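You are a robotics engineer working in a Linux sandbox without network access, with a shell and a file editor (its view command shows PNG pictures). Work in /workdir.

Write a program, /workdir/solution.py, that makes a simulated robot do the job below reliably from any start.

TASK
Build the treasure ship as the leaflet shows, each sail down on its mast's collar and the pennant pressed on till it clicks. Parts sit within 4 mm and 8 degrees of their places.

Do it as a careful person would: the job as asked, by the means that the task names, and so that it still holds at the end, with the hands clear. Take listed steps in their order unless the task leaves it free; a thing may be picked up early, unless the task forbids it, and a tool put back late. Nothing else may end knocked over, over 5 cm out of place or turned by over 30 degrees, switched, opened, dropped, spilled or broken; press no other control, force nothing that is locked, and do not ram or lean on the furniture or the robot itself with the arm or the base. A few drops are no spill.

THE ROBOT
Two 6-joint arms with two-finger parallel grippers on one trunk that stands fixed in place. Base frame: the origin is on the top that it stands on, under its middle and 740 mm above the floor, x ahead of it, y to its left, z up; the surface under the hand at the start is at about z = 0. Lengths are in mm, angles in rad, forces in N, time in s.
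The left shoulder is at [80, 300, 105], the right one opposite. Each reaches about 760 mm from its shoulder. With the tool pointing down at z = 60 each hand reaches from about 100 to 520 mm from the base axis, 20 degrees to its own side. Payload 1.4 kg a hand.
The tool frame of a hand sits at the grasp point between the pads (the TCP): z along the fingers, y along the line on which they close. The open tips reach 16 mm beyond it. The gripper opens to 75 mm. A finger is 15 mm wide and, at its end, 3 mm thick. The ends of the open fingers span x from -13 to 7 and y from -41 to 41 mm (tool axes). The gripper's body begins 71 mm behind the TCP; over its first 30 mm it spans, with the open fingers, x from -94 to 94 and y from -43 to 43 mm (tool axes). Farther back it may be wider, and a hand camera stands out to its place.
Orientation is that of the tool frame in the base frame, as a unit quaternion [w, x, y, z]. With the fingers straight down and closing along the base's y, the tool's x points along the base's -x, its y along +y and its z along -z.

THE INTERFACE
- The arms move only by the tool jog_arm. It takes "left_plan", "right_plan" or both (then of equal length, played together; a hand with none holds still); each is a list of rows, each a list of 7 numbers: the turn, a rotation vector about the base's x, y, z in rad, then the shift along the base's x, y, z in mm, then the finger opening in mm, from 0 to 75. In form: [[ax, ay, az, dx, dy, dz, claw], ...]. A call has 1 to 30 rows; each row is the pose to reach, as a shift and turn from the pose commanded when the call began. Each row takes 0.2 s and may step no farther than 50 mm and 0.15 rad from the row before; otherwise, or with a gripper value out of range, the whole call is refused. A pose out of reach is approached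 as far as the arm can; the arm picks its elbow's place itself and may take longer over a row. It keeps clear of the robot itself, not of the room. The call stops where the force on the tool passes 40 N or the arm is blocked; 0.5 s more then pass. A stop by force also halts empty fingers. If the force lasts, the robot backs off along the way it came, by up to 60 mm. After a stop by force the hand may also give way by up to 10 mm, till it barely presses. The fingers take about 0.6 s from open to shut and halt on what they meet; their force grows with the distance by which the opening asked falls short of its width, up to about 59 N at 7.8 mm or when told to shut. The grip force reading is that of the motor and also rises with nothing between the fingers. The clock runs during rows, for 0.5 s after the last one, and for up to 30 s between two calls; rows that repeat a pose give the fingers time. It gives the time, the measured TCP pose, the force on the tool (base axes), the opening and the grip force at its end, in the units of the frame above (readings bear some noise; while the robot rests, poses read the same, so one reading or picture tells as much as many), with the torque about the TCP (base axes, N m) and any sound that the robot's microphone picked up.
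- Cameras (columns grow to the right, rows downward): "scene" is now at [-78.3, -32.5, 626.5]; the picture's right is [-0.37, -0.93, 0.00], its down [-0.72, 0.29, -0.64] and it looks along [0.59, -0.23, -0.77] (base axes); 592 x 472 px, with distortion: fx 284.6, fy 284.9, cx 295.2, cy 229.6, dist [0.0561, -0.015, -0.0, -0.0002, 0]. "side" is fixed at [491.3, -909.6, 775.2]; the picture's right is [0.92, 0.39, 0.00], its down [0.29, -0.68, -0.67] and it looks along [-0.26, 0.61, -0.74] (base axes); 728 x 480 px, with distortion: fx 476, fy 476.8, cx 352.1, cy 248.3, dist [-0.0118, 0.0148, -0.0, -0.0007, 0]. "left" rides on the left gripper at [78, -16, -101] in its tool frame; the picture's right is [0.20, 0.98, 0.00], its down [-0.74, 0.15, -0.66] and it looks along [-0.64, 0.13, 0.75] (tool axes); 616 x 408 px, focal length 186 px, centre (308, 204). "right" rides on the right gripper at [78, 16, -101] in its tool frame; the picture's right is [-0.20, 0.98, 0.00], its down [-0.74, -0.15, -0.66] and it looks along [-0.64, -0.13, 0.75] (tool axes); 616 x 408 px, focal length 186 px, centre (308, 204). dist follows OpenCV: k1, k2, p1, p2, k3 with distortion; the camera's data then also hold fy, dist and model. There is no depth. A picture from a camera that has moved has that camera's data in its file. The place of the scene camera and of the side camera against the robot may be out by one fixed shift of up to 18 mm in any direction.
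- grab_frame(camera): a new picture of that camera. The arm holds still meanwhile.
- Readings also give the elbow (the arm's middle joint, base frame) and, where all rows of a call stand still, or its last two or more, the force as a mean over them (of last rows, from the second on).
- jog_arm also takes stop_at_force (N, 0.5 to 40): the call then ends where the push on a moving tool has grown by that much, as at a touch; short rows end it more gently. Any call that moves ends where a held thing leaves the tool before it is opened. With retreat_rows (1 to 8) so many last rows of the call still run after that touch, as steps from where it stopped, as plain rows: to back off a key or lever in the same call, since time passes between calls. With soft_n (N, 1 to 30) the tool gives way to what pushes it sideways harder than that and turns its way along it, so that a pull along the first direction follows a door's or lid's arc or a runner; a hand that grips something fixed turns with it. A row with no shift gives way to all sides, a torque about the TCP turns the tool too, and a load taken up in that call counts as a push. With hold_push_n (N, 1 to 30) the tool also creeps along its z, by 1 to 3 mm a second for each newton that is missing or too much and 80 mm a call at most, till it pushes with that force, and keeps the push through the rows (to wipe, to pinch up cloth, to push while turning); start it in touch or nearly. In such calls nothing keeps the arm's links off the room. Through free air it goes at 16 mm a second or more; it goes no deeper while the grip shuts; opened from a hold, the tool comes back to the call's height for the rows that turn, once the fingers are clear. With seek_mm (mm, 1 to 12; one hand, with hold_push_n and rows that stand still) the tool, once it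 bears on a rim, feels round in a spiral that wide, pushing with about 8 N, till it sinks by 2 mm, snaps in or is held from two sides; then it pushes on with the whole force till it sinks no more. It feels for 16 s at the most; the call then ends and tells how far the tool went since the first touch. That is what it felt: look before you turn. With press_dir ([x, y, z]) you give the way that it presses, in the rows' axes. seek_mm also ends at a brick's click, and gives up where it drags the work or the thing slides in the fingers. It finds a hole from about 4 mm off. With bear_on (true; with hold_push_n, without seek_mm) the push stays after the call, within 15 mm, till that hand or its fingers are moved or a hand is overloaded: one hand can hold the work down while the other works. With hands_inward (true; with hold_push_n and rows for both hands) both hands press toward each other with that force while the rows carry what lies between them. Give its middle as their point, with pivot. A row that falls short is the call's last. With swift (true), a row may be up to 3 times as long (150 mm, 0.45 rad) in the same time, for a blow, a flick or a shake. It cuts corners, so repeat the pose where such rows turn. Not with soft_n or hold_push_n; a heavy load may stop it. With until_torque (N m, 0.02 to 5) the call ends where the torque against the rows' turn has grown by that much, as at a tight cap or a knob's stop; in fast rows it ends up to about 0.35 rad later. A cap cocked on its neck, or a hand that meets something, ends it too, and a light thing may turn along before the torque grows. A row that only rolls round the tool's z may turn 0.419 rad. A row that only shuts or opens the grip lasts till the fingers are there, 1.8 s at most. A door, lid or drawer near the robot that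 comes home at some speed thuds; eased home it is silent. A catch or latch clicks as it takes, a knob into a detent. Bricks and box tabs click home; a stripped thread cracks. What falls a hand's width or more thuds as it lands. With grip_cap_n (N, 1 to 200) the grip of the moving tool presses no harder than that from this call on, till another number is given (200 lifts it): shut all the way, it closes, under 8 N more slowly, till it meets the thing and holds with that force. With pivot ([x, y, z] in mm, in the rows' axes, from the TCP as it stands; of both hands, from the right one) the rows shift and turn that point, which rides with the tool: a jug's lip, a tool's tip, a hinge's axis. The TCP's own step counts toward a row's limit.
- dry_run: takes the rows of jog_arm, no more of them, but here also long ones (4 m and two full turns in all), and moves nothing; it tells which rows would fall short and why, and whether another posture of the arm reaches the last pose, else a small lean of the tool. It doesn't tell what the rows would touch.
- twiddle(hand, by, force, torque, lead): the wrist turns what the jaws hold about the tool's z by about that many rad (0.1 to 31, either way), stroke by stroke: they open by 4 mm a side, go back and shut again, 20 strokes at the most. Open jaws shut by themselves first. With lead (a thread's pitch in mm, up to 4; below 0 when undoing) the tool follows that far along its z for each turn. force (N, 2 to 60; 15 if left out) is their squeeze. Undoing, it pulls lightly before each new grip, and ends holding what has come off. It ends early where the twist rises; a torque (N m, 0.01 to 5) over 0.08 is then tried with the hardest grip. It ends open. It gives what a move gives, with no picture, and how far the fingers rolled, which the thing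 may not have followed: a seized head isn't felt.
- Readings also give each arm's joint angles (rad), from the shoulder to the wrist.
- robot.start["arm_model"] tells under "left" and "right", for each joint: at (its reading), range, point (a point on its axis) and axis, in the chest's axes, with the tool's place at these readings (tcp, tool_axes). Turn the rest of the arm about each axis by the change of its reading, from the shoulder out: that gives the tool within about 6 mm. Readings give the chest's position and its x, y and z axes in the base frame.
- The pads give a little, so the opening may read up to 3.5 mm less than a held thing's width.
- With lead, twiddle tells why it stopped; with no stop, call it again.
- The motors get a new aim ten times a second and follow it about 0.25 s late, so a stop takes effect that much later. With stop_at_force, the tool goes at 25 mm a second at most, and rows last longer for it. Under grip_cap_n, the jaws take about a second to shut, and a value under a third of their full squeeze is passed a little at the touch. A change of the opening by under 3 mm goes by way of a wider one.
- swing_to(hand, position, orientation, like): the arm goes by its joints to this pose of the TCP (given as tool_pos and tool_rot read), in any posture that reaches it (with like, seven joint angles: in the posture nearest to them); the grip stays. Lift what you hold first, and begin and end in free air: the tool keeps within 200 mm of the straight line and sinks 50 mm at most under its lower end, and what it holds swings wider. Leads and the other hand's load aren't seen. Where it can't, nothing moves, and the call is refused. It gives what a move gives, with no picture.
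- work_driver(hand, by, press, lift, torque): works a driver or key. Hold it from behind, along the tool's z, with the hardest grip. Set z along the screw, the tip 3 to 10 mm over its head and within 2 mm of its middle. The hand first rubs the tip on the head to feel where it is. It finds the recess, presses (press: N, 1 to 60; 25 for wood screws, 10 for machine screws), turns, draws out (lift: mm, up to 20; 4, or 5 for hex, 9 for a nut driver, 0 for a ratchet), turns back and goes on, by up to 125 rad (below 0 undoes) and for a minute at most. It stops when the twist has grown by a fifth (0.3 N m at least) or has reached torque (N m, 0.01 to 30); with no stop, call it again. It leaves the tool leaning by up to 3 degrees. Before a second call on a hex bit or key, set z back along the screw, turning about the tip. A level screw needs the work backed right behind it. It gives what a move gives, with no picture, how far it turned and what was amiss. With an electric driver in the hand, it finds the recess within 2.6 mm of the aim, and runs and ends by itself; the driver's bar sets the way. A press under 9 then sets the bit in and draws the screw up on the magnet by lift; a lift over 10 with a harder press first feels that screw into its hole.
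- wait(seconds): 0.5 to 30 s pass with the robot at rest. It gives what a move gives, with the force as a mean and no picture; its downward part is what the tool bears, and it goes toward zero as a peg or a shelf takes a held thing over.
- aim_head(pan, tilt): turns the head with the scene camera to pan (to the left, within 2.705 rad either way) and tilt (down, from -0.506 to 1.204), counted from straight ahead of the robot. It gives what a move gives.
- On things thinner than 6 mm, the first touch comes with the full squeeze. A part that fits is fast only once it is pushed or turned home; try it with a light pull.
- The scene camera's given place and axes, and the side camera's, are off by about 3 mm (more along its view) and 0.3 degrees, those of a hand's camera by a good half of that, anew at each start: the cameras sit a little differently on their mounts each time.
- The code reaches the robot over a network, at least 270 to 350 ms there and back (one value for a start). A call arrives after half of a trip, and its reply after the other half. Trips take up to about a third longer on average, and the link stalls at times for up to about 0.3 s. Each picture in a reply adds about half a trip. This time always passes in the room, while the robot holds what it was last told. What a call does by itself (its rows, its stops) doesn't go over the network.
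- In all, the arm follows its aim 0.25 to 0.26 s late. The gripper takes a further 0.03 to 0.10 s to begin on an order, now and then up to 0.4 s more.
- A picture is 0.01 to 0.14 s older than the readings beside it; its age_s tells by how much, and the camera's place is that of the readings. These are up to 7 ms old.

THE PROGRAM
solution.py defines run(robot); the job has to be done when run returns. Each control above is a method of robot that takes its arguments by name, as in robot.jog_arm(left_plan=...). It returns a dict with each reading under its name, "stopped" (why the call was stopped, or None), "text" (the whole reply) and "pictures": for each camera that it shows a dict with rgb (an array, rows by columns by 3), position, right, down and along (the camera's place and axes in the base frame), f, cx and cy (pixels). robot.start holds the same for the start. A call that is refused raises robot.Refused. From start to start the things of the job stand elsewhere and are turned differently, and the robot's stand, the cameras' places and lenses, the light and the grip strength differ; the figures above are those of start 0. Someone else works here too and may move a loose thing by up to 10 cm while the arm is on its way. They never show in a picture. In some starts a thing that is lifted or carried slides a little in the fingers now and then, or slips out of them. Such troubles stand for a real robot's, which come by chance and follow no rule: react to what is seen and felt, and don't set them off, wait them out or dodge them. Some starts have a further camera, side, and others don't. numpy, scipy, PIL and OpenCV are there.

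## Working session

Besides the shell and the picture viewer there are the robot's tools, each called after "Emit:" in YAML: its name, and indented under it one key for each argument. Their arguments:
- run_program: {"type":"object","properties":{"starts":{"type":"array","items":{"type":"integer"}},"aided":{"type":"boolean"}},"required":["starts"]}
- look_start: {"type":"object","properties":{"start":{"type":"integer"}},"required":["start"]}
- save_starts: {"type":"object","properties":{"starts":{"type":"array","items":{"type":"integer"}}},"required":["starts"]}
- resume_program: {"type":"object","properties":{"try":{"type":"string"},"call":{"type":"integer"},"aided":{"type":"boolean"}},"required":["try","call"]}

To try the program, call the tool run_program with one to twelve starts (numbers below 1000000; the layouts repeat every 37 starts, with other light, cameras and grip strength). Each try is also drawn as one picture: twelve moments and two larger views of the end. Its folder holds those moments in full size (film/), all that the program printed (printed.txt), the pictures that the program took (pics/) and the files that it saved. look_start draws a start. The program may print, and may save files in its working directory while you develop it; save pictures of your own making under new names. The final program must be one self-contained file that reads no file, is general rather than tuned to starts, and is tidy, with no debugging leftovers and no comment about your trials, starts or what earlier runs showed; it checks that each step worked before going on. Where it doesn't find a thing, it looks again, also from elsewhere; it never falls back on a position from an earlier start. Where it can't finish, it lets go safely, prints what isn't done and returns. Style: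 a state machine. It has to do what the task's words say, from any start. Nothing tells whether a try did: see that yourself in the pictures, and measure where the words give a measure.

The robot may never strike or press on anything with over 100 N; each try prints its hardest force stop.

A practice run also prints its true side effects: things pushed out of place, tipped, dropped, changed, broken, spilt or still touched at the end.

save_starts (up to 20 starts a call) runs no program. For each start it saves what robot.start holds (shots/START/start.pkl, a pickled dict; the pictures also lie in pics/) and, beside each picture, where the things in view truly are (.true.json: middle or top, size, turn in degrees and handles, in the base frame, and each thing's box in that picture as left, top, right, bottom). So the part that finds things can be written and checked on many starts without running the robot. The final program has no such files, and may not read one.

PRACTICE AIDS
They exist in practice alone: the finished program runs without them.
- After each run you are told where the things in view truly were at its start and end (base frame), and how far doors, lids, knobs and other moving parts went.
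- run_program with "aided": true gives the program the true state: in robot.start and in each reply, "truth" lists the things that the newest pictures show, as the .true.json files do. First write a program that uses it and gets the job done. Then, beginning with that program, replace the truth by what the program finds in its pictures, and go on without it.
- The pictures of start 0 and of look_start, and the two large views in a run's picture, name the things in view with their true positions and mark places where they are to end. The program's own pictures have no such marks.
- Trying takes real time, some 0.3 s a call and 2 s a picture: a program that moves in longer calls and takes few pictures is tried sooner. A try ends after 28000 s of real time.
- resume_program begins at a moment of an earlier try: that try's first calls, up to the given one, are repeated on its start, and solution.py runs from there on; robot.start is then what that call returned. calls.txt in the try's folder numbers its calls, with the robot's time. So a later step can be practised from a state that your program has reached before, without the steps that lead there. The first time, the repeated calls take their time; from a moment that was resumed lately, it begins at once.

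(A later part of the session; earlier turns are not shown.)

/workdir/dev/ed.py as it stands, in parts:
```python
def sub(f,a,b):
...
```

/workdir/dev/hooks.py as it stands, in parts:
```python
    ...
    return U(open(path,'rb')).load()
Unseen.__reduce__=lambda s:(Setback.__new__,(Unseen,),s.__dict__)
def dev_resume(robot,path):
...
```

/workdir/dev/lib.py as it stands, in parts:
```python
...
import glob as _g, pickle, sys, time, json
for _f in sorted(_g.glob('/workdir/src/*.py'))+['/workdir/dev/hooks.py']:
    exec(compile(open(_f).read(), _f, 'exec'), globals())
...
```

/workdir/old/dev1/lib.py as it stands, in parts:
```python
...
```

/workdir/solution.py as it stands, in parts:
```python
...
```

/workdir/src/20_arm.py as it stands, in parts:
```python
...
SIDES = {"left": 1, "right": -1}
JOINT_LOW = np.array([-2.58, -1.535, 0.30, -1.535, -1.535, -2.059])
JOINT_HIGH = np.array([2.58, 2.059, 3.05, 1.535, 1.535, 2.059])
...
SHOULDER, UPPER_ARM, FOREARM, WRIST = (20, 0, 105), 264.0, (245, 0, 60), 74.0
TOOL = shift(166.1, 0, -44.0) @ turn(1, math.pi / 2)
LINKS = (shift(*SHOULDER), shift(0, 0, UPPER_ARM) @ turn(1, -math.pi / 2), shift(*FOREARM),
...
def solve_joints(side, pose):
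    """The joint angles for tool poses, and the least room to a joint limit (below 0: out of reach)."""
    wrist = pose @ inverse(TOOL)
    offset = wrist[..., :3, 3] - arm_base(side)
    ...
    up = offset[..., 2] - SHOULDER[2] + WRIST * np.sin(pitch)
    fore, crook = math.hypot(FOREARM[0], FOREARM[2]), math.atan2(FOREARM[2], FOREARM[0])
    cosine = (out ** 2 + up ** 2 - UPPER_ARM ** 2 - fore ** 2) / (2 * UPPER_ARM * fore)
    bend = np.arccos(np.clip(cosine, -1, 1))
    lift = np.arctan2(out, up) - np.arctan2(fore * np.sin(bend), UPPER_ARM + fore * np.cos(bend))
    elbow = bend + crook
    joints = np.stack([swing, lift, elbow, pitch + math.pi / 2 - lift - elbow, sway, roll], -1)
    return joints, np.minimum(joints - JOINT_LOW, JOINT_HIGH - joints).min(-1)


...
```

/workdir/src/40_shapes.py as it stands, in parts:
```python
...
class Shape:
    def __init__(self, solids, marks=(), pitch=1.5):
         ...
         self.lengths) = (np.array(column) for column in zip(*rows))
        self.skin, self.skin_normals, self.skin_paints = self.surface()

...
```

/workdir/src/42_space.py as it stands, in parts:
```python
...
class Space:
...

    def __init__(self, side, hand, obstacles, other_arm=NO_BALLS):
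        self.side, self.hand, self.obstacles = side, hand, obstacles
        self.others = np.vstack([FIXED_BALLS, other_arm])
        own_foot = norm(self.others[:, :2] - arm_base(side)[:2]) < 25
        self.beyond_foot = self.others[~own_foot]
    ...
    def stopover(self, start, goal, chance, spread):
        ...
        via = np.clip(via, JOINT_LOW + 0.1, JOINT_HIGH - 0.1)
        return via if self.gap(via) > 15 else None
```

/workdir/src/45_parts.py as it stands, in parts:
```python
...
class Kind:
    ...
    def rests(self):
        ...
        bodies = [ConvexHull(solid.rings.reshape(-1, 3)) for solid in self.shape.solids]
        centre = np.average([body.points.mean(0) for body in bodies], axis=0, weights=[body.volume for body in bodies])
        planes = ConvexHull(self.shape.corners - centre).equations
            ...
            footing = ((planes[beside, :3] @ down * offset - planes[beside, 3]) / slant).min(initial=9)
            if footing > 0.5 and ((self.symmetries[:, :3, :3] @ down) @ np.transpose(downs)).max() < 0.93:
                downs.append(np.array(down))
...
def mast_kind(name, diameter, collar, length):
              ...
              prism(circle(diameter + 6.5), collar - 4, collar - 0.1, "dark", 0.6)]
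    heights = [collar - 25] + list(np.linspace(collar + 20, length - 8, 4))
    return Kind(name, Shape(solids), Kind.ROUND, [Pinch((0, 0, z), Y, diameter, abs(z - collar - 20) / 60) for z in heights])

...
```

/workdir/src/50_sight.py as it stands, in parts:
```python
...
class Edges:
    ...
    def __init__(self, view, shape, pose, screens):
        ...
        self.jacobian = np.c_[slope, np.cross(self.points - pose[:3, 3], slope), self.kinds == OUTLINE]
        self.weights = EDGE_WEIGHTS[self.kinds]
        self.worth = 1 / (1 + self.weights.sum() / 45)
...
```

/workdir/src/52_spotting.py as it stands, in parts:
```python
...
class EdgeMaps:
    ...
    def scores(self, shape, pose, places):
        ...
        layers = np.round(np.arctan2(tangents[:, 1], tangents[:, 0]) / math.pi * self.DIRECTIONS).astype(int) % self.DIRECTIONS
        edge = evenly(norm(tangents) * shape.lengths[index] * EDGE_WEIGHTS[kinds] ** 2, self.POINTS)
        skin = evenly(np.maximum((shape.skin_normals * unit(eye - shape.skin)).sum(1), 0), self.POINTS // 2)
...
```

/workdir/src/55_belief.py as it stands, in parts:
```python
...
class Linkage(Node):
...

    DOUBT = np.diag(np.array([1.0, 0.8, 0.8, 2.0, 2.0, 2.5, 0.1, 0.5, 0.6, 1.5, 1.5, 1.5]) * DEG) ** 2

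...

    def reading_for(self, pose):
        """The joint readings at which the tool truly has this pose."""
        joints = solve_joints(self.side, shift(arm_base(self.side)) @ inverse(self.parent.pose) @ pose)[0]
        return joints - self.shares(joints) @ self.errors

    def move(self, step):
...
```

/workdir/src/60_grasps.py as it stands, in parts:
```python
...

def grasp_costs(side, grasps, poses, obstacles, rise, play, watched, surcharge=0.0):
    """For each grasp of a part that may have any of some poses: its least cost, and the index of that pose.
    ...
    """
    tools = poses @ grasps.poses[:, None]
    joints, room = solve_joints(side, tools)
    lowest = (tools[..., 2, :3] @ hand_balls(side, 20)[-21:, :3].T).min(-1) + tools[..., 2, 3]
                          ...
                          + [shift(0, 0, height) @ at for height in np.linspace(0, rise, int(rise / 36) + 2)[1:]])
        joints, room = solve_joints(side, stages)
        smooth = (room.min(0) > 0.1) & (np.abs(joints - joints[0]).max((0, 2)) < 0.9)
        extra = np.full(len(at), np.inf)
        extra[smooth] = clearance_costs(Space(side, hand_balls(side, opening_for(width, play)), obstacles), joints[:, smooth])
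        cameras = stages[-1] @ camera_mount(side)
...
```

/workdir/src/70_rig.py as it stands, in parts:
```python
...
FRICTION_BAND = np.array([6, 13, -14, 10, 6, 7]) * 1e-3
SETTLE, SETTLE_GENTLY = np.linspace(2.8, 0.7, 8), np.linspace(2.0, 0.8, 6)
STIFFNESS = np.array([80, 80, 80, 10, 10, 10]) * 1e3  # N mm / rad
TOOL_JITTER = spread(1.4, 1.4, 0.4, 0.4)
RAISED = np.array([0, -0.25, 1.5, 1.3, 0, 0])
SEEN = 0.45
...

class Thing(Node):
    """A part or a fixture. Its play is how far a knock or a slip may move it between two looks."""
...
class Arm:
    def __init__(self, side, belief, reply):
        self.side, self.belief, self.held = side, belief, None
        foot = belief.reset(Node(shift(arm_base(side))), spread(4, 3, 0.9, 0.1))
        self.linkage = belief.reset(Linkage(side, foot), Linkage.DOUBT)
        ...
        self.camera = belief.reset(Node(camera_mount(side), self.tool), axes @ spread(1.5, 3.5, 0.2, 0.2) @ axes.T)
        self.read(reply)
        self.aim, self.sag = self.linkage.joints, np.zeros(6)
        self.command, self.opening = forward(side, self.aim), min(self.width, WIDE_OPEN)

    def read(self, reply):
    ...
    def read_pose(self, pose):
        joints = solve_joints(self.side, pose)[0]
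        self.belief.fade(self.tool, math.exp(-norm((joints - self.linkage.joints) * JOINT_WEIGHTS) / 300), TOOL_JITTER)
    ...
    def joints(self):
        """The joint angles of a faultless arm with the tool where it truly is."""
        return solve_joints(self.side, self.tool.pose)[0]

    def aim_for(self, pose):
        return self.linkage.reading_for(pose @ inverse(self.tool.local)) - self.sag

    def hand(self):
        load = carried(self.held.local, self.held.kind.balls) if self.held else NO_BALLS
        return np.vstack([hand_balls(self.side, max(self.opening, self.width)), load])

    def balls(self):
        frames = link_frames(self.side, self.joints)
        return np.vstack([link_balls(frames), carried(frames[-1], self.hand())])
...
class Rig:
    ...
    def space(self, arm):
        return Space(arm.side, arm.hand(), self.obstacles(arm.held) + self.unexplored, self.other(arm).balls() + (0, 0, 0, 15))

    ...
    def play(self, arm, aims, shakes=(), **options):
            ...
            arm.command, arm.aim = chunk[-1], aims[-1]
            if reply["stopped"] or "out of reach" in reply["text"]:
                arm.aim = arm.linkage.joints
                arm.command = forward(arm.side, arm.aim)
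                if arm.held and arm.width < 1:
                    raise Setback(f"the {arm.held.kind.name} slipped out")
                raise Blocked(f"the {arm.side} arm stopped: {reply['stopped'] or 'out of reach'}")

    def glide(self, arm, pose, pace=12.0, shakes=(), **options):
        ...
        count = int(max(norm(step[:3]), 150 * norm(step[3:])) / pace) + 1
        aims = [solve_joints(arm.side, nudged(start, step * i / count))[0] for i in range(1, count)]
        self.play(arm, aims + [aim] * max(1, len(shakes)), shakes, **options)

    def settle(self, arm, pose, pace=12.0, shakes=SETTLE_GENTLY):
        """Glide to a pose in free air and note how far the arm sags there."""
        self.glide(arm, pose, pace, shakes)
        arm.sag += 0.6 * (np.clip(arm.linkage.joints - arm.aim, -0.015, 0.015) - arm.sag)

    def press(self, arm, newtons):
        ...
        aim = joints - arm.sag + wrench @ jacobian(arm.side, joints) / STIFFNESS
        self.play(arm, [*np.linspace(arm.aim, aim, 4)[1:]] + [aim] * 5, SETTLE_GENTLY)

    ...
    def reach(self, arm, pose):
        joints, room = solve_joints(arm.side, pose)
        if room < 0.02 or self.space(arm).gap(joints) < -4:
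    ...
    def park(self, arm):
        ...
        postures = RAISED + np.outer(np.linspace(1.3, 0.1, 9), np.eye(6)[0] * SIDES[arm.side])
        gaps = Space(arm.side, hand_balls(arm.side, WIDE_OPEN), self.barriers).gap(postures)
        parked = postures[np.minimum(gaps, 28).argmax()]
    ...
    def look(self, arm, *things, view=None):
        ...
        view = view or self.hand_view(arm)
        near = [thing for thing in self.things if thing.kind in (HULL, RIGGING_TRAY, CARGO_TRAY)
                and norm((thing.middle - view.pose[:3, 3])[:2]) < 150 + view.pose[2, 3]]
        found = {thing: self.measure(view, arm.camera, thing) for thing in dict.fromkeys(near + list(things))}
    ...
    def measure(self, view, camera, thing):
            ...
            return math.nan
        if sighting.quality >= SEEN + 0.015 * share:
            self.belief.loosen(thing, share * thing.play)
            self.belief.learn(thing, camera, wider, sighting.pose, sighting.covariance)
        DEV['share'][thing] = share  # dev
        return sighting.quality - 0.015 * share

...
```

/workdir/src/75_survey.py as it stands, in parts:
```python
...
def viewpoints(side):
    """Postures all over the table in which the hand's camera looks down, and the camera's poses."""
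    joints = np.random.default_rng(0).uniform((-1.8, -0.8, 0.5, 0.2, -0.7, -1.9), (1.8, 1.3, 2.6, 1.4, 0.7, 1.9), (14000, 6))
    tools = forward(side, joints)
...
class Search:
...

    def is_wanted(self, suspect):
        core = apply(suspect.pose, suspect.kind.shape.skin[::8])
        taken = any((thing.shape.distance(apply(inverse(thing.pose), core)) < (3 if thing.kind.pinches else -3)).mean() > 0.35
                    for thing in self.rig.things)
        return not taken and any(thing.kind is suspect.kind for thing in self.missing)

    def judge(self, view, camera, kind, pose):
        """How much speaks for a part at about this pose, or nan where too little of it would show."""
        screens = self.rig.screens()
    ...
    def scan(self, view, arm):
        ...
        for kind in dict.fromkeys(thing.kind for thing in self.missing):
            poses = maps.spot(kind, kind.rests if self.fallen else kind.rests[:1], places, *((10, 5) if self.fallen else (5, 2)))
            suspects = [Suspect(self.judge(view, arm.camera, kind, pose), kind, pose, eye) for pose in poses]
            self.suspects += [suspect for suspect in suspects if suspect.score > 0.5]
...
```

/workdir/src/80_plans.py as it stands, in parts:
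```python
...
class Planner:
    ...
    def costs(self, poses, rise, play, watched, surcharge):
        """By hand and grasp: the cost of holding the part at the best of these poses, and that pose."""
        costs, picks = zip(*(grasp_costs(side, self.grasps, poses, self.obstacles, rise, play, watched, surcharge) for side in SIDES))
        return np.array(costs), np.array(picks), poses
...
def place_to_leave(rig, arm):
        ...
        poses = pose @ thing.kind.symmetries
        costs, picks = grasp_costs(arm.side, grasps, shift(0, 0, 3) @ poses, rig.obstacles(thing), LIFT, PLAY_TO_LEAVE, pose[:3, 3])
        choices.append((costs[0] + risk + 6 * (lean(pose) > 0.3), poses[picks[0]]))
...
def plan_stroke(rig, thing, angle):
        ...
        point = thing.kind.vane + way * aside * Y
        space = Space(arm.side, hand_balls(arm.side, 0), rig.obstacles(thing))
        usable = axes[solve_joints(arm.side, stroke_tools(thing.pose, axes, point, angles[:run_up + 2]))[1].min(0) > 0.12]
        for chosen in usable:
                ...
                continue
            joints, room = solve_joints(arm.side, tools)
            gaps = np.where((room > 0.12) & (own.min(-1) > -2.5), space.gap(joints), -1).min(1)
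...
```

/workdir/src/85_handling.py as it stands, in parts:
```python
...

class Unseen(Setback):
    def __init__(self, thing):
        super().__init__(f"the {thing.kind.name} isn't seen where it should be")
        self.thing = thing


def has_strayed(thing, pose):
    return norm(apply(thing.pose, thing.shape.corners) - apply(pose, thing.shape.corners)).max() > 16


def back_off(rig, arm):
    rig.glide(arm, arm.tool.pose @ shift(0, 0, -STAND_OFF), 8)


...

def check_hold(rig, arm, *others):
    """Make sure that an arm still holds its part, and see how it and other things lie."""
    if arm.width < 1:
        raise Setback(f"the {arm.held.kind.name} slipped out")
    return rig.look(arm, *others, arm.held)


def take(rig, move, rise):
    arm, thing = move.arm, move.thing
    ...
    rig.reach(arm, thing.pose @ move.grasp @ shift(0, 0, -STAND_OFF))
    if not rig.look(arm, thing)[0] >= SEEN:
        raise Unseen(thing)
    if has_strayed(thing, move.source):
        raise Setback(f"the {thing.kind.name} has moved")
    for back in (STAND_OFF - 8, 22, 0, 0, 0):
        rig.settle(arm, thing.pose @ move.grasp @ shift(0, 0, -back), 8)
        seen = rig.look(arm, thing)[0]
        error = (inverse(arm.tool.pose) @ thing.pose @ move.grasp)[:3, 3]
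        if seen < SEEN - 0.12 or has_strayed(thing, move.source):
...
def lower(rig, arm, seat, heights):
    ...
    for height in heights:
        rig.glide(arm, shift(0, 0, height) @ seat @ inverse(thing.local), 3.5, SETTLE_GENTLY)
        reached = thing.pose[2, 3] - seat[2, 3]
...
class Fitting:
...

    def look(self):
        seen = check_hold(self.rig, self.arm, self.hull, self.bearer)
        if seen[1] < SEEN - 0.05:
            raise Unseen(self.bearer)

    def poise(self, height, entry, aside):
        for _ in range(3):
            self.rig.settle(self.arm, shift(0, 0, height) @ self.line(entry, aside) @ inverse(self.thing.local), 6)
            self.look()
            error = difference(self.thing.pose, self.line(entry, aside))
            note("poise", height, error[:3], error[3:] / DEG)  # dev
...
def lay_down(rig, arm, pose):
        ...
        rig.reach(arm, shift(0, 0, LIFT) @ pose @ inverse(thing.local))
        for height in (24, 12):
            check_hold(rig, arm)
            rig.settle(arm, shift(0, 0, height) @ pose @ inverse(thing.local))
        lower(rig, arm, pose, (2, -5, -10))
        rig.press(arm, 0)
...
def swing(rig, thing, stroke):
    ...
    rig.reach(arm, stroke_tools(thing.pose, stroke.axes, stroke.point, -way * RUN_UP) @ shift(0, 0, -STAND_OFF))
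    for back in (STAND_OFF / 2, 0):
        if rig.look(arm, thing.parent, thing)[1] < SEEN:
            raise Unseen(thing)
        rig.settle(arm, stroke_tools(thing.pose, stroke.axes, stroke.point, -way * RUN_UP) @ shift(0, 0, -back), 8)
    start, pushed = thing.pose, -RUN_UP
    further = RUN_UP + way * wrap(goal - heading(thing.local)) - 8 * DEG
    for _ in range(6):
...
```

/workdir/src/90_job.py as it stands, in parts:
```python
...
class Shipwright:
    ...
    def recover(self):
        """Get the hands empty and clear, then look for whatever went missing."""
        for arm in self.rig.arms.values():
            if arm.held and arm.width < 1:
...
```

```bash
cd /workdir; python - <<'E'
import sys; sys.path.insert(0,'dev')
from ed import sub
sub('20','-1.535, 0.30, -1.535','-1.535, 0.55, -1.535')
sub('20','''    """The joint angles for tool poses, and the least room to a joint limit (below 0: out of reach)."""
''','''    """The joint angles for tool poses; for one that is too far away, those of the stretched arm."""
''')
sub('20','''    fore, crook = math.hypot(FOREARM[0], FOREARM[2]), math.atan2(FOREARM[2], FOREARM[0])
''','''    fore = norm(FOREARM)
''')
sub('20','''    elbow = bend + crook
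    joints = np.stack([swing, lift, elbow, pitch + math.pi / 2 - lift - elbow, sway, roll], -1)
    return joints, np.minimum(joints - JOINT_LOW, JOINT_HIGH - joints).min(-1)
''','''    elbow = bend + STRETCHED
    return np.stack([swing, lift, elbow, pitch + math.pi / 2 - lift - elbow, sway, roll], -1)


def joint_room(joints):
    """The least room to a joint limit; below 0, one is passed."""
    return np.minimum(joints - JOINT_LOW, JOINT_HIGH - joints).min(-1)
''')
sub('20','''TOOL = shift(166.1''','''STRETCHED = math.atan2(FOREARM[2], FOREARM[0])
TOOL = shift(166.1''')
sub('55','''[1.0, 0.8, 0.8, 2.0, 2.0, 2.5, 0.1, 0.5, 0.6, 1.5, 1.5, 1.5]''','''[0.7, 0.6, 0.7, 4.3, 1.4, 3.5, 0.1, 0.5, 0.7, 1.0, 1.0, 0.7]''')
sub('55','''    def reading_for(self, pose):
        """The joint readings at which the tool truly has this pose."""
        joints = solve_joints(self.side, shift(arm_base(self.side)) @ inverse(self.parent.pose) @ pose)[0]
        return joints - self.shares(joints) @ self.errors
''','''    def joints_for(self, pose):
        return solve_joints(self.side, shift(arm_base(self.side)) @ inverse(self.parent.pose) @ pose)

    def reading_for(self, pose):
        """The joint readings at which the tool truly has this pose."""
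        joints = self.joints_for(pose)
        return joints - self.shares(joints) @ self.errors
''')
sub('70','spread(4, 3, 0.9, 0.1))','spread(35, 12, 0.3, 0.1))')
sub('70','''        self.read(reply)
        self.aim, self.sag''','''        self.read(reply)
        doubt, ready_place = belief.doubt(self.linkage, World), np.diag([READY_ERROR ** -2] * 3 + [0] * 3)
        belief.learn(self.linkage, World, doubt, self.linkage.pose, np.linalg.inv(np.linalg.inv(doubt) + ready_place))
        self.aim, self.sag''')
sub('70','''RAISED = ''','''READY_ERROR = 3.0  # How far the tool is from where it is read while the arm stands ready; elsewhere it is more.
RAISED = ''')
sub('70','solve_joints(self.side, pose)[0]','solve_joints(self.side, pose)')
sub('70','''solve_joints(self.side, self.tool.pose)[0]
''','''solve_joints(self.side, self.tool.pose)

    def solve(self, poses):
        """The joint angles for tool poses, and the room that they leave both in truth and as read.

        The arm's control gets unsteady where it reads the elbow as much straighter than it is.
        """
        joints, read = solve_joints(self.side, poses), self.linkage.joints_for(poses) - self.linkage.errors[:6]
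        steady = (read[..., 2] - STRETCHED) / (joints[..., 2] - STRETCHED + 1e-6) - 0.58
        return joints, np.minimum.reduce([joint_room(joints), joint_room(read), steady])
''')
sub('70','nudged(start, step * i / count))[0]','nudged(start, step * i / count))')
sub('70','joints, room = solve_joints(arm.side, pose)','joints, room = arm.solve(pose)')
sub('70','return Space(arm.side, arm.hand()','return Space(arm, arm.hand()')
sub('70','gaps = Space(arm.side, hand_balls','gaps = Space(arm, hand_balls')
sub('42','''    def __init__(self, side, hand, obstacles, other_arm=NO_BALLS):
        self.side, self.hand, self.obstacles = side, hand, obstacles''','''    def __init__(self, arm, hand, obstacles, other_arm=NO_BALLS):
        self.arm, self.side, self.hand, self.obstacles = arm, arm.side, hand, obstacles''')
sub('42','arm_base(side)[:2]) < 25','arm_base(arm.side)[:2]) < 25')
sub('42','return via if self.gap(via) > 15 else None','return via if self.arm.solve(forward(self.side, via))[1] > 0.05 and self.gap(via) > 15 else None')
sub('60','def grasp_costs(side, grasps','def grasp_costs(arm, grasps')
sub('60','''    tools = poses @ grasps.poses[:, None]
    joints, room = solve_joints(side, tools)''','''    side, tools = arm.side, poses @ grasps.poses[:, None]
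    joints, room = arm.solve(tools)''')
sub('60','solve_joints(side, stages)','arm.solve(stages)')
sub('60','Space(side, hand_balls','Space(arm, hand_balls')
sub('80','solve_joints(arm.side, stroke_tools(','arm.solve(stroke_tools(')
sub('80','solve_joints(arm.side, tools)','arm.solve(tools)')
sub('80','Space(arm.side, hand_balls','Space(arm, hand_balls')
sub('80','''zip(*(grasp_costs(side, self.grasps, poses, self.obstacles, rise, play, watched, surcharge) for side in SIDES))''','''zip(*(grasp_costs(arm, self.grasps, poses, self.obstacles, rise, play, watched, surcharge)
                             for arm in self.rig.arms.values()))''')
sub('80','grasp_costs(arm.side, grasps','grasp_costs(arm, grasps')
sub('75','(-1.8, -0.8, 0.5, 0.2, -0.7, -1.9), (1.8, 1.3, 2.6, 1.4, 0.7, 1.9)','(-1.8, -0.8, 1.15, 0.0, -0.7, -1.9), (1.8, 1.1, 2.6, 1.35, 0.7, 1.9)')
# sag from the look
sub('70','''    def settle(self, arm, pose, pace=12.0, shakes=SETTLE_GENTLY):
        """Glide to a pose in free air and note how far the arm sags there."""
        self.glide(arm, pose, pace, shakes)
        arm.sag += 0.6 * (np.clip(arm.linkage.joints - arm.aim, -0.015, 0.015) - arm.sag)
''','''    def settle(self, arm, pose, *things):
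        """Glide to a pose in free air, look at things from there, and note how far the arm sags."""
        self.glide(arm, pose, 7, SETTLE)
        seen = self.look(arm, *things)
        arm.sag += 0.35 * (np.clip(arm.linkage.joints - arm.aim, -0.012, 0.012) - arm.sag)
        note("sag", (arm.linkage.joints - arm.aim) * 1e3)  # dev
        return seen
''')
sub('70','SETTLE, SETTLE_GENTLY = np.linspace(2.8, 0.7, 8), np.linspace(2.0, 0.8, 6)','SETTLE, WIGGLE = np.linspace(2.0, 0.5, 9), np.linspace(2.0, 0.8, 6)')
sub('70','[aim] * 5, SETTLE_GENTLY)','[aim] * 5, WIGGLE)')
sub('70','''            if reply["stopped"] or "out of reach" in reply["text"]:
                arm.aim = arm.linkage.joints
                arm.command = forward(arm.side, arm.aim)
                if arm.held and arm.width < 1:
                    raise Setback(f"the {arm.held.kind.name} slipped out")
                raise Blocked(f"the {arm.side} arm stopped: {reply['stopped'] or 'out of reach'}")
''','''            stopped = reply["stopped"] or ("out of reach" in reply["text"] and "out of reach")
            if stopped:
                arm.aim = arm.linkage.joints
                arm.command = forward(arm.side, arm.aim)
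            if arm.held and (arm.width < 1 or "left the tool" in reply["text"]):
                thing, arm.held = arm.held, None
                raise Dropped(thing)
            if stopped:
                raise Blocked(f"the {arm.side} arm stopped: {stopped}")
''')
sub('70','''class Thing(Node):''','''class Unseen(Setback):
    def __init__(self, thing):
        super().__init__(f"the {thing.kind.name} isn't seen where it should be")
        self.thing = thing


class Dropped(Setback):
    def __init__(self, thing):
        super().__init__(f"the {thing.kind.name} slipped out of the fingers")
        self.thing = thing


class Thing(Node):''')
sub('85','''class Unseen(Setback):
    def __init__(self, thing):
        super().__init__(f"the {thing.kind.name} isn't seen where it should be")
        self.thing = thing


''','')
sub('dev/hooks.py','Unseen.__reduce__=lambda s:(Setback.__new__,(Unseen,),s.__dict__)','Dropped.__reduce__=Unseen.__reduce__=lambda s:(Setback.__new__,(type(s),),s.__dict__)')
sub('85','''def check_hold(rig, arm, *others):
    """Make sure that an arm still holds its part, and see how it and other things lie."""
    if arm.width < 1:
        raise Setback(f"the {arm.held.kind.name} slipped out")
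    return rig.look(arm, *others, arm.held)


''','')
sub('85','''        rig.settle(arm, thing.pose @ move.grasp @ shift(0, 0, -back), 8)
        seen = rig.look(arm, thing)[0]
''','''        seen = rig.settle(arm, thing.pose @ move.grasp @ shift(0, 0, -back), thing)[0]
''')
sub('85','''arm.tool.pose, 6)
    check_hold(rig, arm)''','''arm.tool.pose, 6)
    rig.look(arm, thing)''')
sub('85','3.5, SETTLE_GENTLY)','3.5, WIGGLE)')
sub('85','''    def look(self):
        seen = check_hold(self.rig, self.arm, self.hull, self.bearer)
        if seen[1] < SEEN - 0.05:
            raise Unseen(self.bearer)

''','')
sub('85','''            self.rig.settle(self.arm, shift(0, 0, height) @ self.line(entry, aside) @ inverse(self.thing.local), 6)
            self.look()
''','''            pose = shift(0, 0, height) @ self.line(entry, aside) @ inverse(self.thing.local)
            if self.rig.settle(self.arm, pose, self.hull, self.bearer, self.thing)[1] < SEEN - 0.05:
                raise Unseen(self.bearer)
''')
sub('85','''        self.look()
        self.poise(step''','''        rig.look(arm, self.hull, self.bearer, self.thing)
        self.poise(step''')
sub('85','''        for height in (24, 12):
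            check_hold(rig, arm)
            rig.settle(arm, shift(0, 0, height) @ pose @ inverse(thing.local))
''','''        rig.look(arm, thing)
        rig.settle(arm, shift(0, 0, HOVER) @ pose @ inverse(thing.local), thing)
''')
sub('85','''    for back in (STAND_OFF / 2, 0):
        if rig.look(arm, thing.parent, thing)[1] < SEEN:
            raise Unseen(thing)
        rig.settle(arm, stroke_tools(thing.pose, stroke.axes, stroke.point, -way * RUN_UP) @ shift(0, 0, -back), 8)
''','''    if rig.look(arm, thing.parent, thing)[1] < SEEN:
        raise Unseen(thing)
    for back in (STAND_OFF / 2, 0):
        rig.settle(arm, stroke_tools(thing.pose, stroke.axes, stroke.point, -way * RUN_UP) @ shift(0, 0, -back), thing.parent, thing)
''')
sub('90','''        for arm in self.rig.arms.values():
            if arm.held and arm.width < 1:
                thing, arm.held = arm.held, None
                self.seek(thing)
            elif arm.held:
                self.put_aside(arm)
        if isinstance(self.setback, Unseen) and self.setback.thing in self.rig.things and not self.is_seen(self.setback.thing):
''','''        for arm in self.rig.arms.values():
            if arm.held:
                self.put_aside(arm)
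        if isinstance(self.setback, Dropped) or (isinstance(self.setback, Unseen) and not self.is_seen(self.setback.thing)):
''')
# landmarks
sub('70','''        near = [thing for thing in self.things if thing.kind in (HULL, RIGGING_TRAY, CARGO_TRAY)
''','''        near = [thing for kind in (HULL, RIGGING_TRAY, CARGO_TRAY) for thing in self.things if thing.kind is kind
''')
sub('70','''        if sighting.quality >= SEEN + 0.015 * share:
''','''        quality = sighting.quality - (0.015 * share if thing.kind.pinches else 0.15 * min(share, 1))
        if quality >= SEEN:
''')
sub('70','return sighting.quality - 0.015 * share','return quality')
# masts
sub('40','''        self.skin, self.skin_normals''','''        self.importance = np.ones(len(rows))
        self.skin, self.skin_normals''')
sub('50','self.weights = EDGE_WEIGHTS[self.kinds]','self.weights = EDGE_WEIGHTS[self.kinds] * shape.importance[self.index]')
sub('52','norm(tangents) * shape.lengths[index] * EDGE','norm(tangents) * (shape.lengths * shape.importance)[index] * EDGE')
sub('45','''    heights = [collar - 25] + list(np.linspace(collar + 20, length - 8, 4))
    return Kind(name, Shape(solids), Kind.ROUND,''','''    shape, heights = Shape(solids), [collar - 25] + list(np.linspace(collar + 20, length - 8, 4))
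    shape.importance[np.abs(shape.points[:, 2:] - (1, collar - 2, length - 1)).min(1) < 3] = 3
    return Kind(name, shape, Kind.ROUND,''')
sub('45','if footing > 0.5 and','if footing > max(0.5, -0.05 * offset) and')
sub('75','''    def is_wanted(self, suspect):
        core = apply(suspect.pose, suspect.kind.shape.skin[::8])
        taken = any((thing.shape.distance(apply(inverse(thing.pose), core)) < (3 if thing.kind.pinches else -3)).mean() > 0.35
                    for thing in self.rig.things)
        return not taken and any(thing.kind is suspect.kind for thing in self.missing)
''','''    def is_wanted(self, suspect):
        """Whether such a part is missing, and no known thing fills its place or stands in line with it."""
        core = apply(suspect.pose, suspect.kind.shape.skin[::8])
        taken = any((thing.shape.distance(apply(inverse(thing.pose), core + 3 * Z)) < 2).mean() > 0.35 for thing in self.rig.things)
        parts = [(thing.shape, thing.pose) for thing in self.rig.things if thing.kind.pinches]
        in_line = unscreened(core + 40 * unit(core - suspect.eye), suspect.eye, parts).mean() < 0.4
        return not taken and not in_line and any(thing.kind is suspect.kind for thing in self.missing)
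''')
sub('75','''            poses = maps.spot(kind, kind.rests if self.fallen else kind.rests[:1], places, *((10, 5) if self.fallen else (5, 2)))
''','''            poses = [shift(place) for _, _, place in stands(rig, kind) if kind in MASTS and norm(place - eye) < self.RANGE]
            rests = kind.rests[bool(poses):None if self.fallen else 1]
            poses += maps.spot(kind, rests, places, *((10, 5) if self.fallen else (5, 2)))
''')
E
grep -n "solve_joints" dev/*.py tmp/feas2.py tmp/d4.py | cut -c1-120; python -c "
import sys; sys.path.insert(0,'dev')
from lib import *
for k in KINDS.values():
    if k.pinches: print(k.name,[ (r[2,:3]).round(2).tolist() for r in k.rests])"
```

```text
dev/mv.py:31:        q=solve_joints(h,T)[0];db=np.array([6,13,-14,10,6,7])*1e-3
dev/mv.py:34:        q0=solve_joints(h,s.cmd[h])[0];t=time.time()
tmp/d4.py:25:                if c<15: print(' ',n,k[:4],raw[:3,3].round(),(solve_joints(side,raw)[0]/DEG).round(),dd(tru
barrel [[0.0, 0.0, 1.0], [-0.99, 0.16, 0.0], [-0.0, 0.0, -1.0]]
chest [[0.0, 0.0, 1.0], [-0.0, -1.0, 0.0], [-1.0, 0.0, 0.0], [-0.17, 0.0, -0.99], [-0.55, 0.0, -0.83]]
cabin [[0.0, 0.0, 1.0], [-1.0, 0.0, 0.0], [-0.0, 1.0, 0.0], [-0.0, 0.0, -1.0]]
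roof [[0.0, 0.0, 1.0], [-0.48, 0.0, -0.88], [-0.0, 0.0, -1.0]]
rudder [[0.0, 0.0, 1.0], [-0.0, 0.0, -1.0], [-0.98, 0.0, 0.18], [-0.0, -1.0, 0.0], [-0.63, 0.0, 0.78], [-0.0, 1.0, 0.0], [0.91, 0.0, -0.41]]
pennant [[0.0, 0.0, 1.0], [-0.99, -0.16, 0.0], [-0.89, 0.45, 0.0], [-0.0, 0.0, -1.0]]
short mast [[0.0, 0.0, 1.0], [-0.89, 0.45, -0.04]]
tall mast [[0.0, 0.0, 1.0], [-0.89, 0.45, -0.03]]
small sail [[0.0, 0.0, 1.0], [0.33, 0.94, 0.0], [-0.0, -1.0, 0.0]]
large sail [[0.0, 0.0, 1.0], [0.24, 0.97, 0.0], [-0.0, -1.0, 0.0]]
```

```bash
cd /workdir; sed -i 's/body.volume for body/body.area for body/' src/45_parts.py; sed -i 's/solve_joints(side,raw)\[0\]/solve_joints(side,raw)/' tmp/d4.py; cat > tmp/cal.py <<'E'
# offline: first looks with the new prior
import sys; sys.path.insert(0,'/workdir/tmp')
from d4 import *
os.chdir('/workdir/tmp')
import lib
print([(r[2,:3]).round(2).tolist() for r in PENNANT.rests],[(r[2,:3]).round(2).tolist() for r in ROOF.rests],[(r[2,:3]).round(2).tolist() for r in CHEST.rests])
out=[]
lib.dev_look=lambda rig,arm,view,found: out.append(' '.join('%s%.2f%s'%(t.kind.name[0],q,{1.:'*',6.:'**'}.get(DEV['share'].pop(t,0),'')) for t,q in found.items() if q==q))
for run in ['015_start0','015_start3']+sorted(os.path.basename(p) for p in glob.glob('/workdir/runs/014*')):
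    class R: start=pickle.load(open('/workdir/shots/%s/start.pkl'%run.split('start')[1],'rb'))
    rig=Rig(R);L=[(int(w[0].split('/')[0]),w[2]) for w in map(str.split,open(f'/workdir/runs/{run}/log.txt')) if w[1]=='look']
    d,v=load(run,[n for n,s in L if s=='s'][-1])
    for k,p in d['all']: rig.note_resting(Thing(KINDS[k]),p);rig.belief.loosen(rig.things[-1],spread(5,0,0,0))
    for side in SIDES:
        out.clear();arm=rig.arms[side]
        for n in [n for n,s in L if s==side[0]][:6]:
            d,v=load(run,n);R.grab_frame=lambda camera:dict(pictures={camera:d['pic']})
            if not out: rig.calibrate_camera(arm)
            rig.look(arm,*[t for t in rig.things if t.kind is HULL])
            if len(out)==1: out[0]+=str(arm.linkage.errors[3:6]/DEG)
        print(run[2:],side[0],' | '.join(out),arm.linkage.errors[3:6]/DEG)
for n in (320,322,326,413,419,290,295,246,252):
    d,v=load('015_start3',n)
    for k,p,q in d['things']+[(k,p,0) for k,p in load('015_start3',322)[0]['all'][-1:] if n==320]:
        if 'mast' in k: print(n,round(q,2),round(fit_shape(v,KINDS[k].shape,p,spread(2,1,1,1),[(gripper_shape(round(d['width'])),d['tool'])]).quality,2))
E
python tmp/cal.py | sed 's/  */ /g'
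```

```text
[[0.0, 0.0, 1.0], [0.54, 0.09, 0.83], [0.2, -0.98, 0.0], [0.2, 0.98, 0.0], [-0.99, -0.16, 0.0], [-0.0, 0.0, -1.0]] [[0.0, 0.0, 1.0], [-0.48, 0.0, -0.88], [-0.0, 0.0, -1.0]] [[0.0, 0.0, 1.0], [-0.0, -1.0, 0.0], [-1.0, 0.0, 0.0], [-0.92, 0.0, -0.39], [-0.17, 0.0, -0.99], [-0.55, 0.0, -0.83]]
5_start0 l h0.66 c0.68[-7. -0.1 -4.3] | h0.59* c0.91 | c0.82 | c0.76 | h0.75 c0.87 | h0.63 c0.71 [-8.4 1.1 -3.9]
5_start0 r h0.87[-0.2 -0.2 -0.2] | r0.70 h0.64 | r0.58 | r0.77 | r0.90 | r0.75 [-0.2 -0.5 -0.7]
5_start3 l h0.83 c0.90[ 3.4 -1.4 -0.5] | c0.87 | | h0.89 r0.74 | h0.90 r0.79 | h0.79 c0.93 [ 4.2 -0.9 -0.7]
5_start3 r h0.72 r0.77[ 4.4 -0.6 1. ] | r0.91 | h0.65 r0.65 | r0.79 | r0.73 | [ 5.8 -1.1 -0.4]
4_start10 l c0.89[-0.9 -0.4 2.3] | c0.92 h0.73 | | c0.84 | h0.79 | c0.89 [-1.9 -0.4 1.6]
4_start10 r h0.39[0. 0. 0.] | h0.60** | h0.71 r0.60 | h0.61 r0.65 | h0.80 | r0.86 [-0.7 0.1 3.8]
4_start18 l c0.82[1.4 0.3 0.9] | c0.77 | c0.69 | c0.83 | h0.64 | [1.4 0.5 0.5]
4_start18 r r0.80[-3.4 -1.6 -3.3] | r0.81 h0.74 | r0.84 | r0.84 | r0.81 | [-2.7 -1.9 -4.7]
4_start29 l [0. 0. 0.]
4_start29 r [0. 0. 0.]
4_start34 l [0. 0. 0.]
4_start34 r [0. 0. 0.]
4_start36 l c0.81[-2.5 1.5 -0.3] | c0.84 h0.72 | c0.89 | | h0.66 c0.87 | h0.76 [-2.3 1.3 -0.8]
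4_start36 r h0.26[0. 0. 0.] | | r0.77 | r0.80 | r0.74 | [ 4.9 0.6 -1.2]
4_start4 l c0.86[1.3 0.4 3.6] | c0.80 h0.71 | h0.84 | | h0.77 | h0.76 [1.6 0.2 3.3]
4_start4 r [0. 0. 0.] | | r0.87 | | | h0.75 c0.74 [ 2.4 -2.1 4.8]
4_start8 l c0.82[ 3.8 -1.2 -2.9] | c0.80 h0.61 | h0.67 c0.83 [ 2.8 -1.7 -3.7]
4_start8 r r0.66[ 4.3 -0.8 -2.1] | | | | r0.78 | r0.85 [ 4.7 -0.6 -2.4]
4_start9 l c0.64[-4.3 -0. -5.8] | h0.75 c0.87 | c0.81 | c0.89 | c0.76 | h0.84 c0.91 [-4.9 -0.5 -6.7]
4_start9 r [0. 0. 0.] | h0.77 | | | | h0.88 r0.77 c0.88 [-3.4 -0. 0.7]
320 0 0.7
322 0.67 0.64
326 0.84 0.75
413 0.77 0.71
419 0.72 0.69
290 0.03 0.03
295 0.46 0.39
246 0.78 0.74
252 0.78 0.75
```

```bash
cd /workdir/dev; SZ=420 COLS=3 python lk.py 015_3 322 326 413 246 234 378; cp ../tmp/a.png ../tmp/b.png; RAW=1 SZ=420 COLS=3 python lk.py 015_3 322 326 413; python -c "
import cv2,numpy as np
a,b=cv2.imread('../tmp/a.png'),cv2.imread('../tmp/b.png');cv2.imwrite('../tmp/a.png',np.vstack([a,b]))"
```

```text
(no output)
```

View /workdir/tmp/a.png

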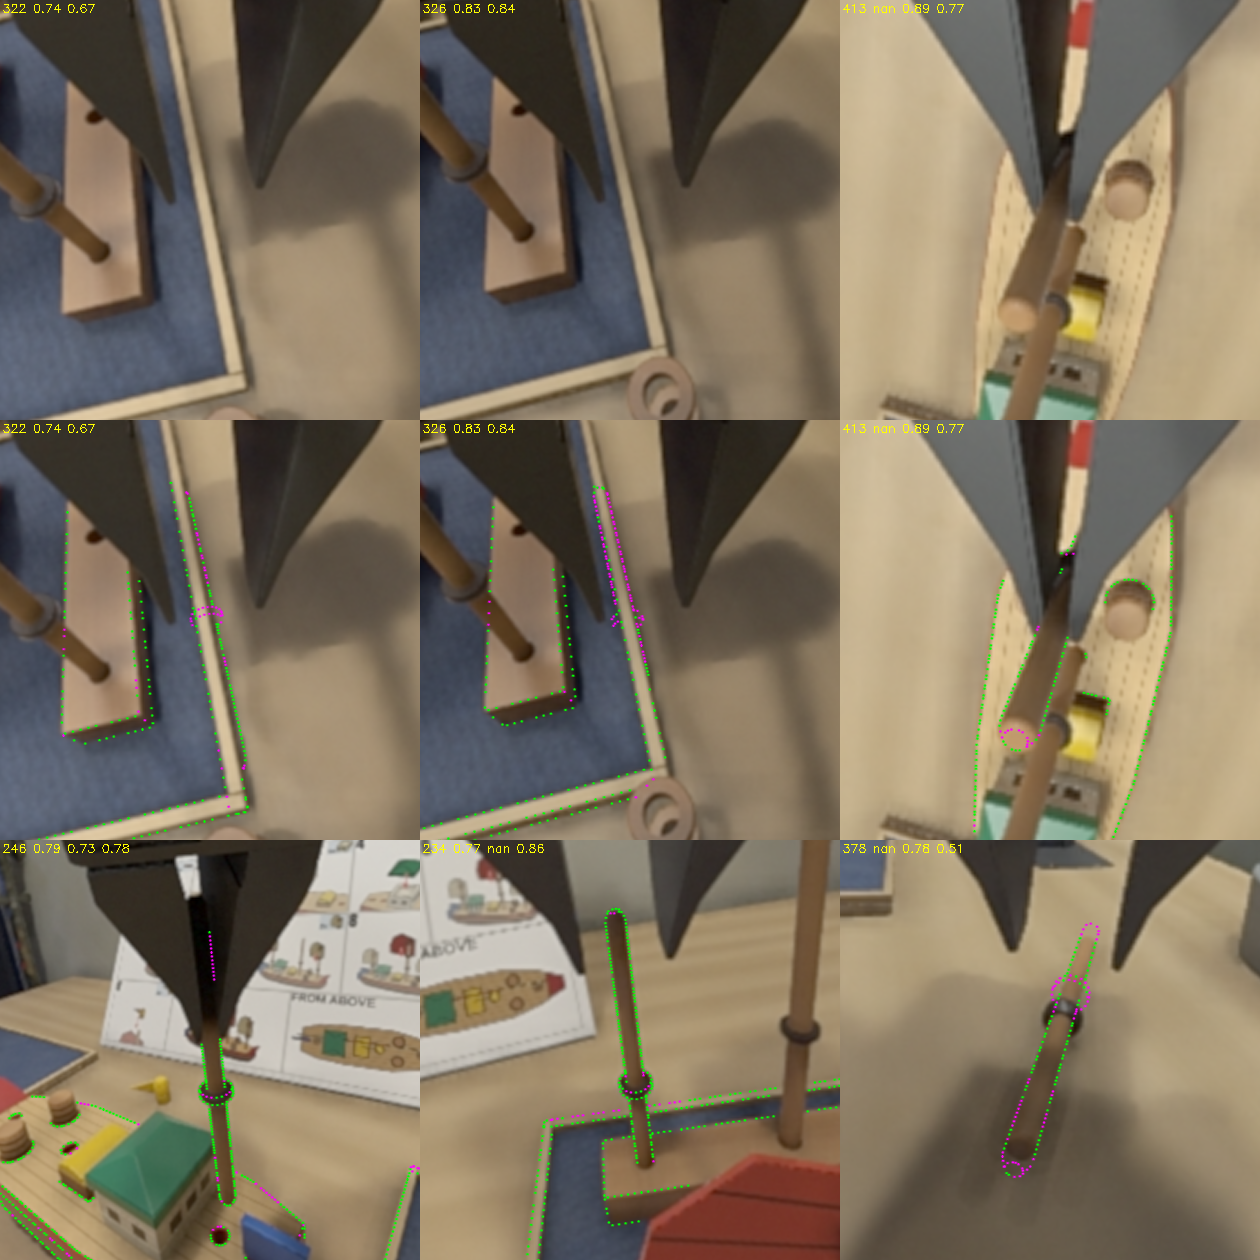

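```bash
cd /workdir; printf "import sys; sys.path.insert(0,'/workdir/dev')\nfrom lib import *\n" > solution.py; cat solution.py; wc -l src/*; ls; ls tmp dev
```

```text
import sys; sys.path.insert(0,'/workdir/dev')
from lib import *
    96 src/10_geometry.py
   123 src/20_arm.py
   158 src/40_shapes.py
   102 src/42_space.py
   176 src/45_parts.py
   204 src/50_sight.py
    93 src/52_spotting.py
   145 src/55_belief.py
    70 src/60_grasps.py
   293 src/70_rig.py
   249 src/75_survey.py
   154 src/80_plans.py
   179 src/85_handling.py
   191 src/90_job.py
  2233 total
dev
lg
old
pics
runs
shots
solution.py
src
start0
tmp
dev:
__pycache__
data.py
ed.py
ex.py
hooks.py
lay.py
lib.py
lk.py
models.py
mont.py
mv.py
plot.py
pm.py
top.py

tmp:
C2.pkl
P.pkl
P1.pkl
a.png
b.png
big.py
bund.pkl
bund.py
cal.pkl
cal.py
cal1.py
cal2.py
cal3.py
cal4.py
col.py
d3.py
d4.py
d5.py
dbg.py
dbg2.py
ekf.pkl
ekf.py
f.py
feas.py
feas2.py
fing.py
fix.py
g.py
hull.pkl
lay.py
leaf.pkl
leaf.py
log.txt
looks
ov.py
ov2.py
p.prof
rack.py
reach.py
scene.png
side.png
sus.py
suspects.txt
t.py
tray.py
tray2.py
```

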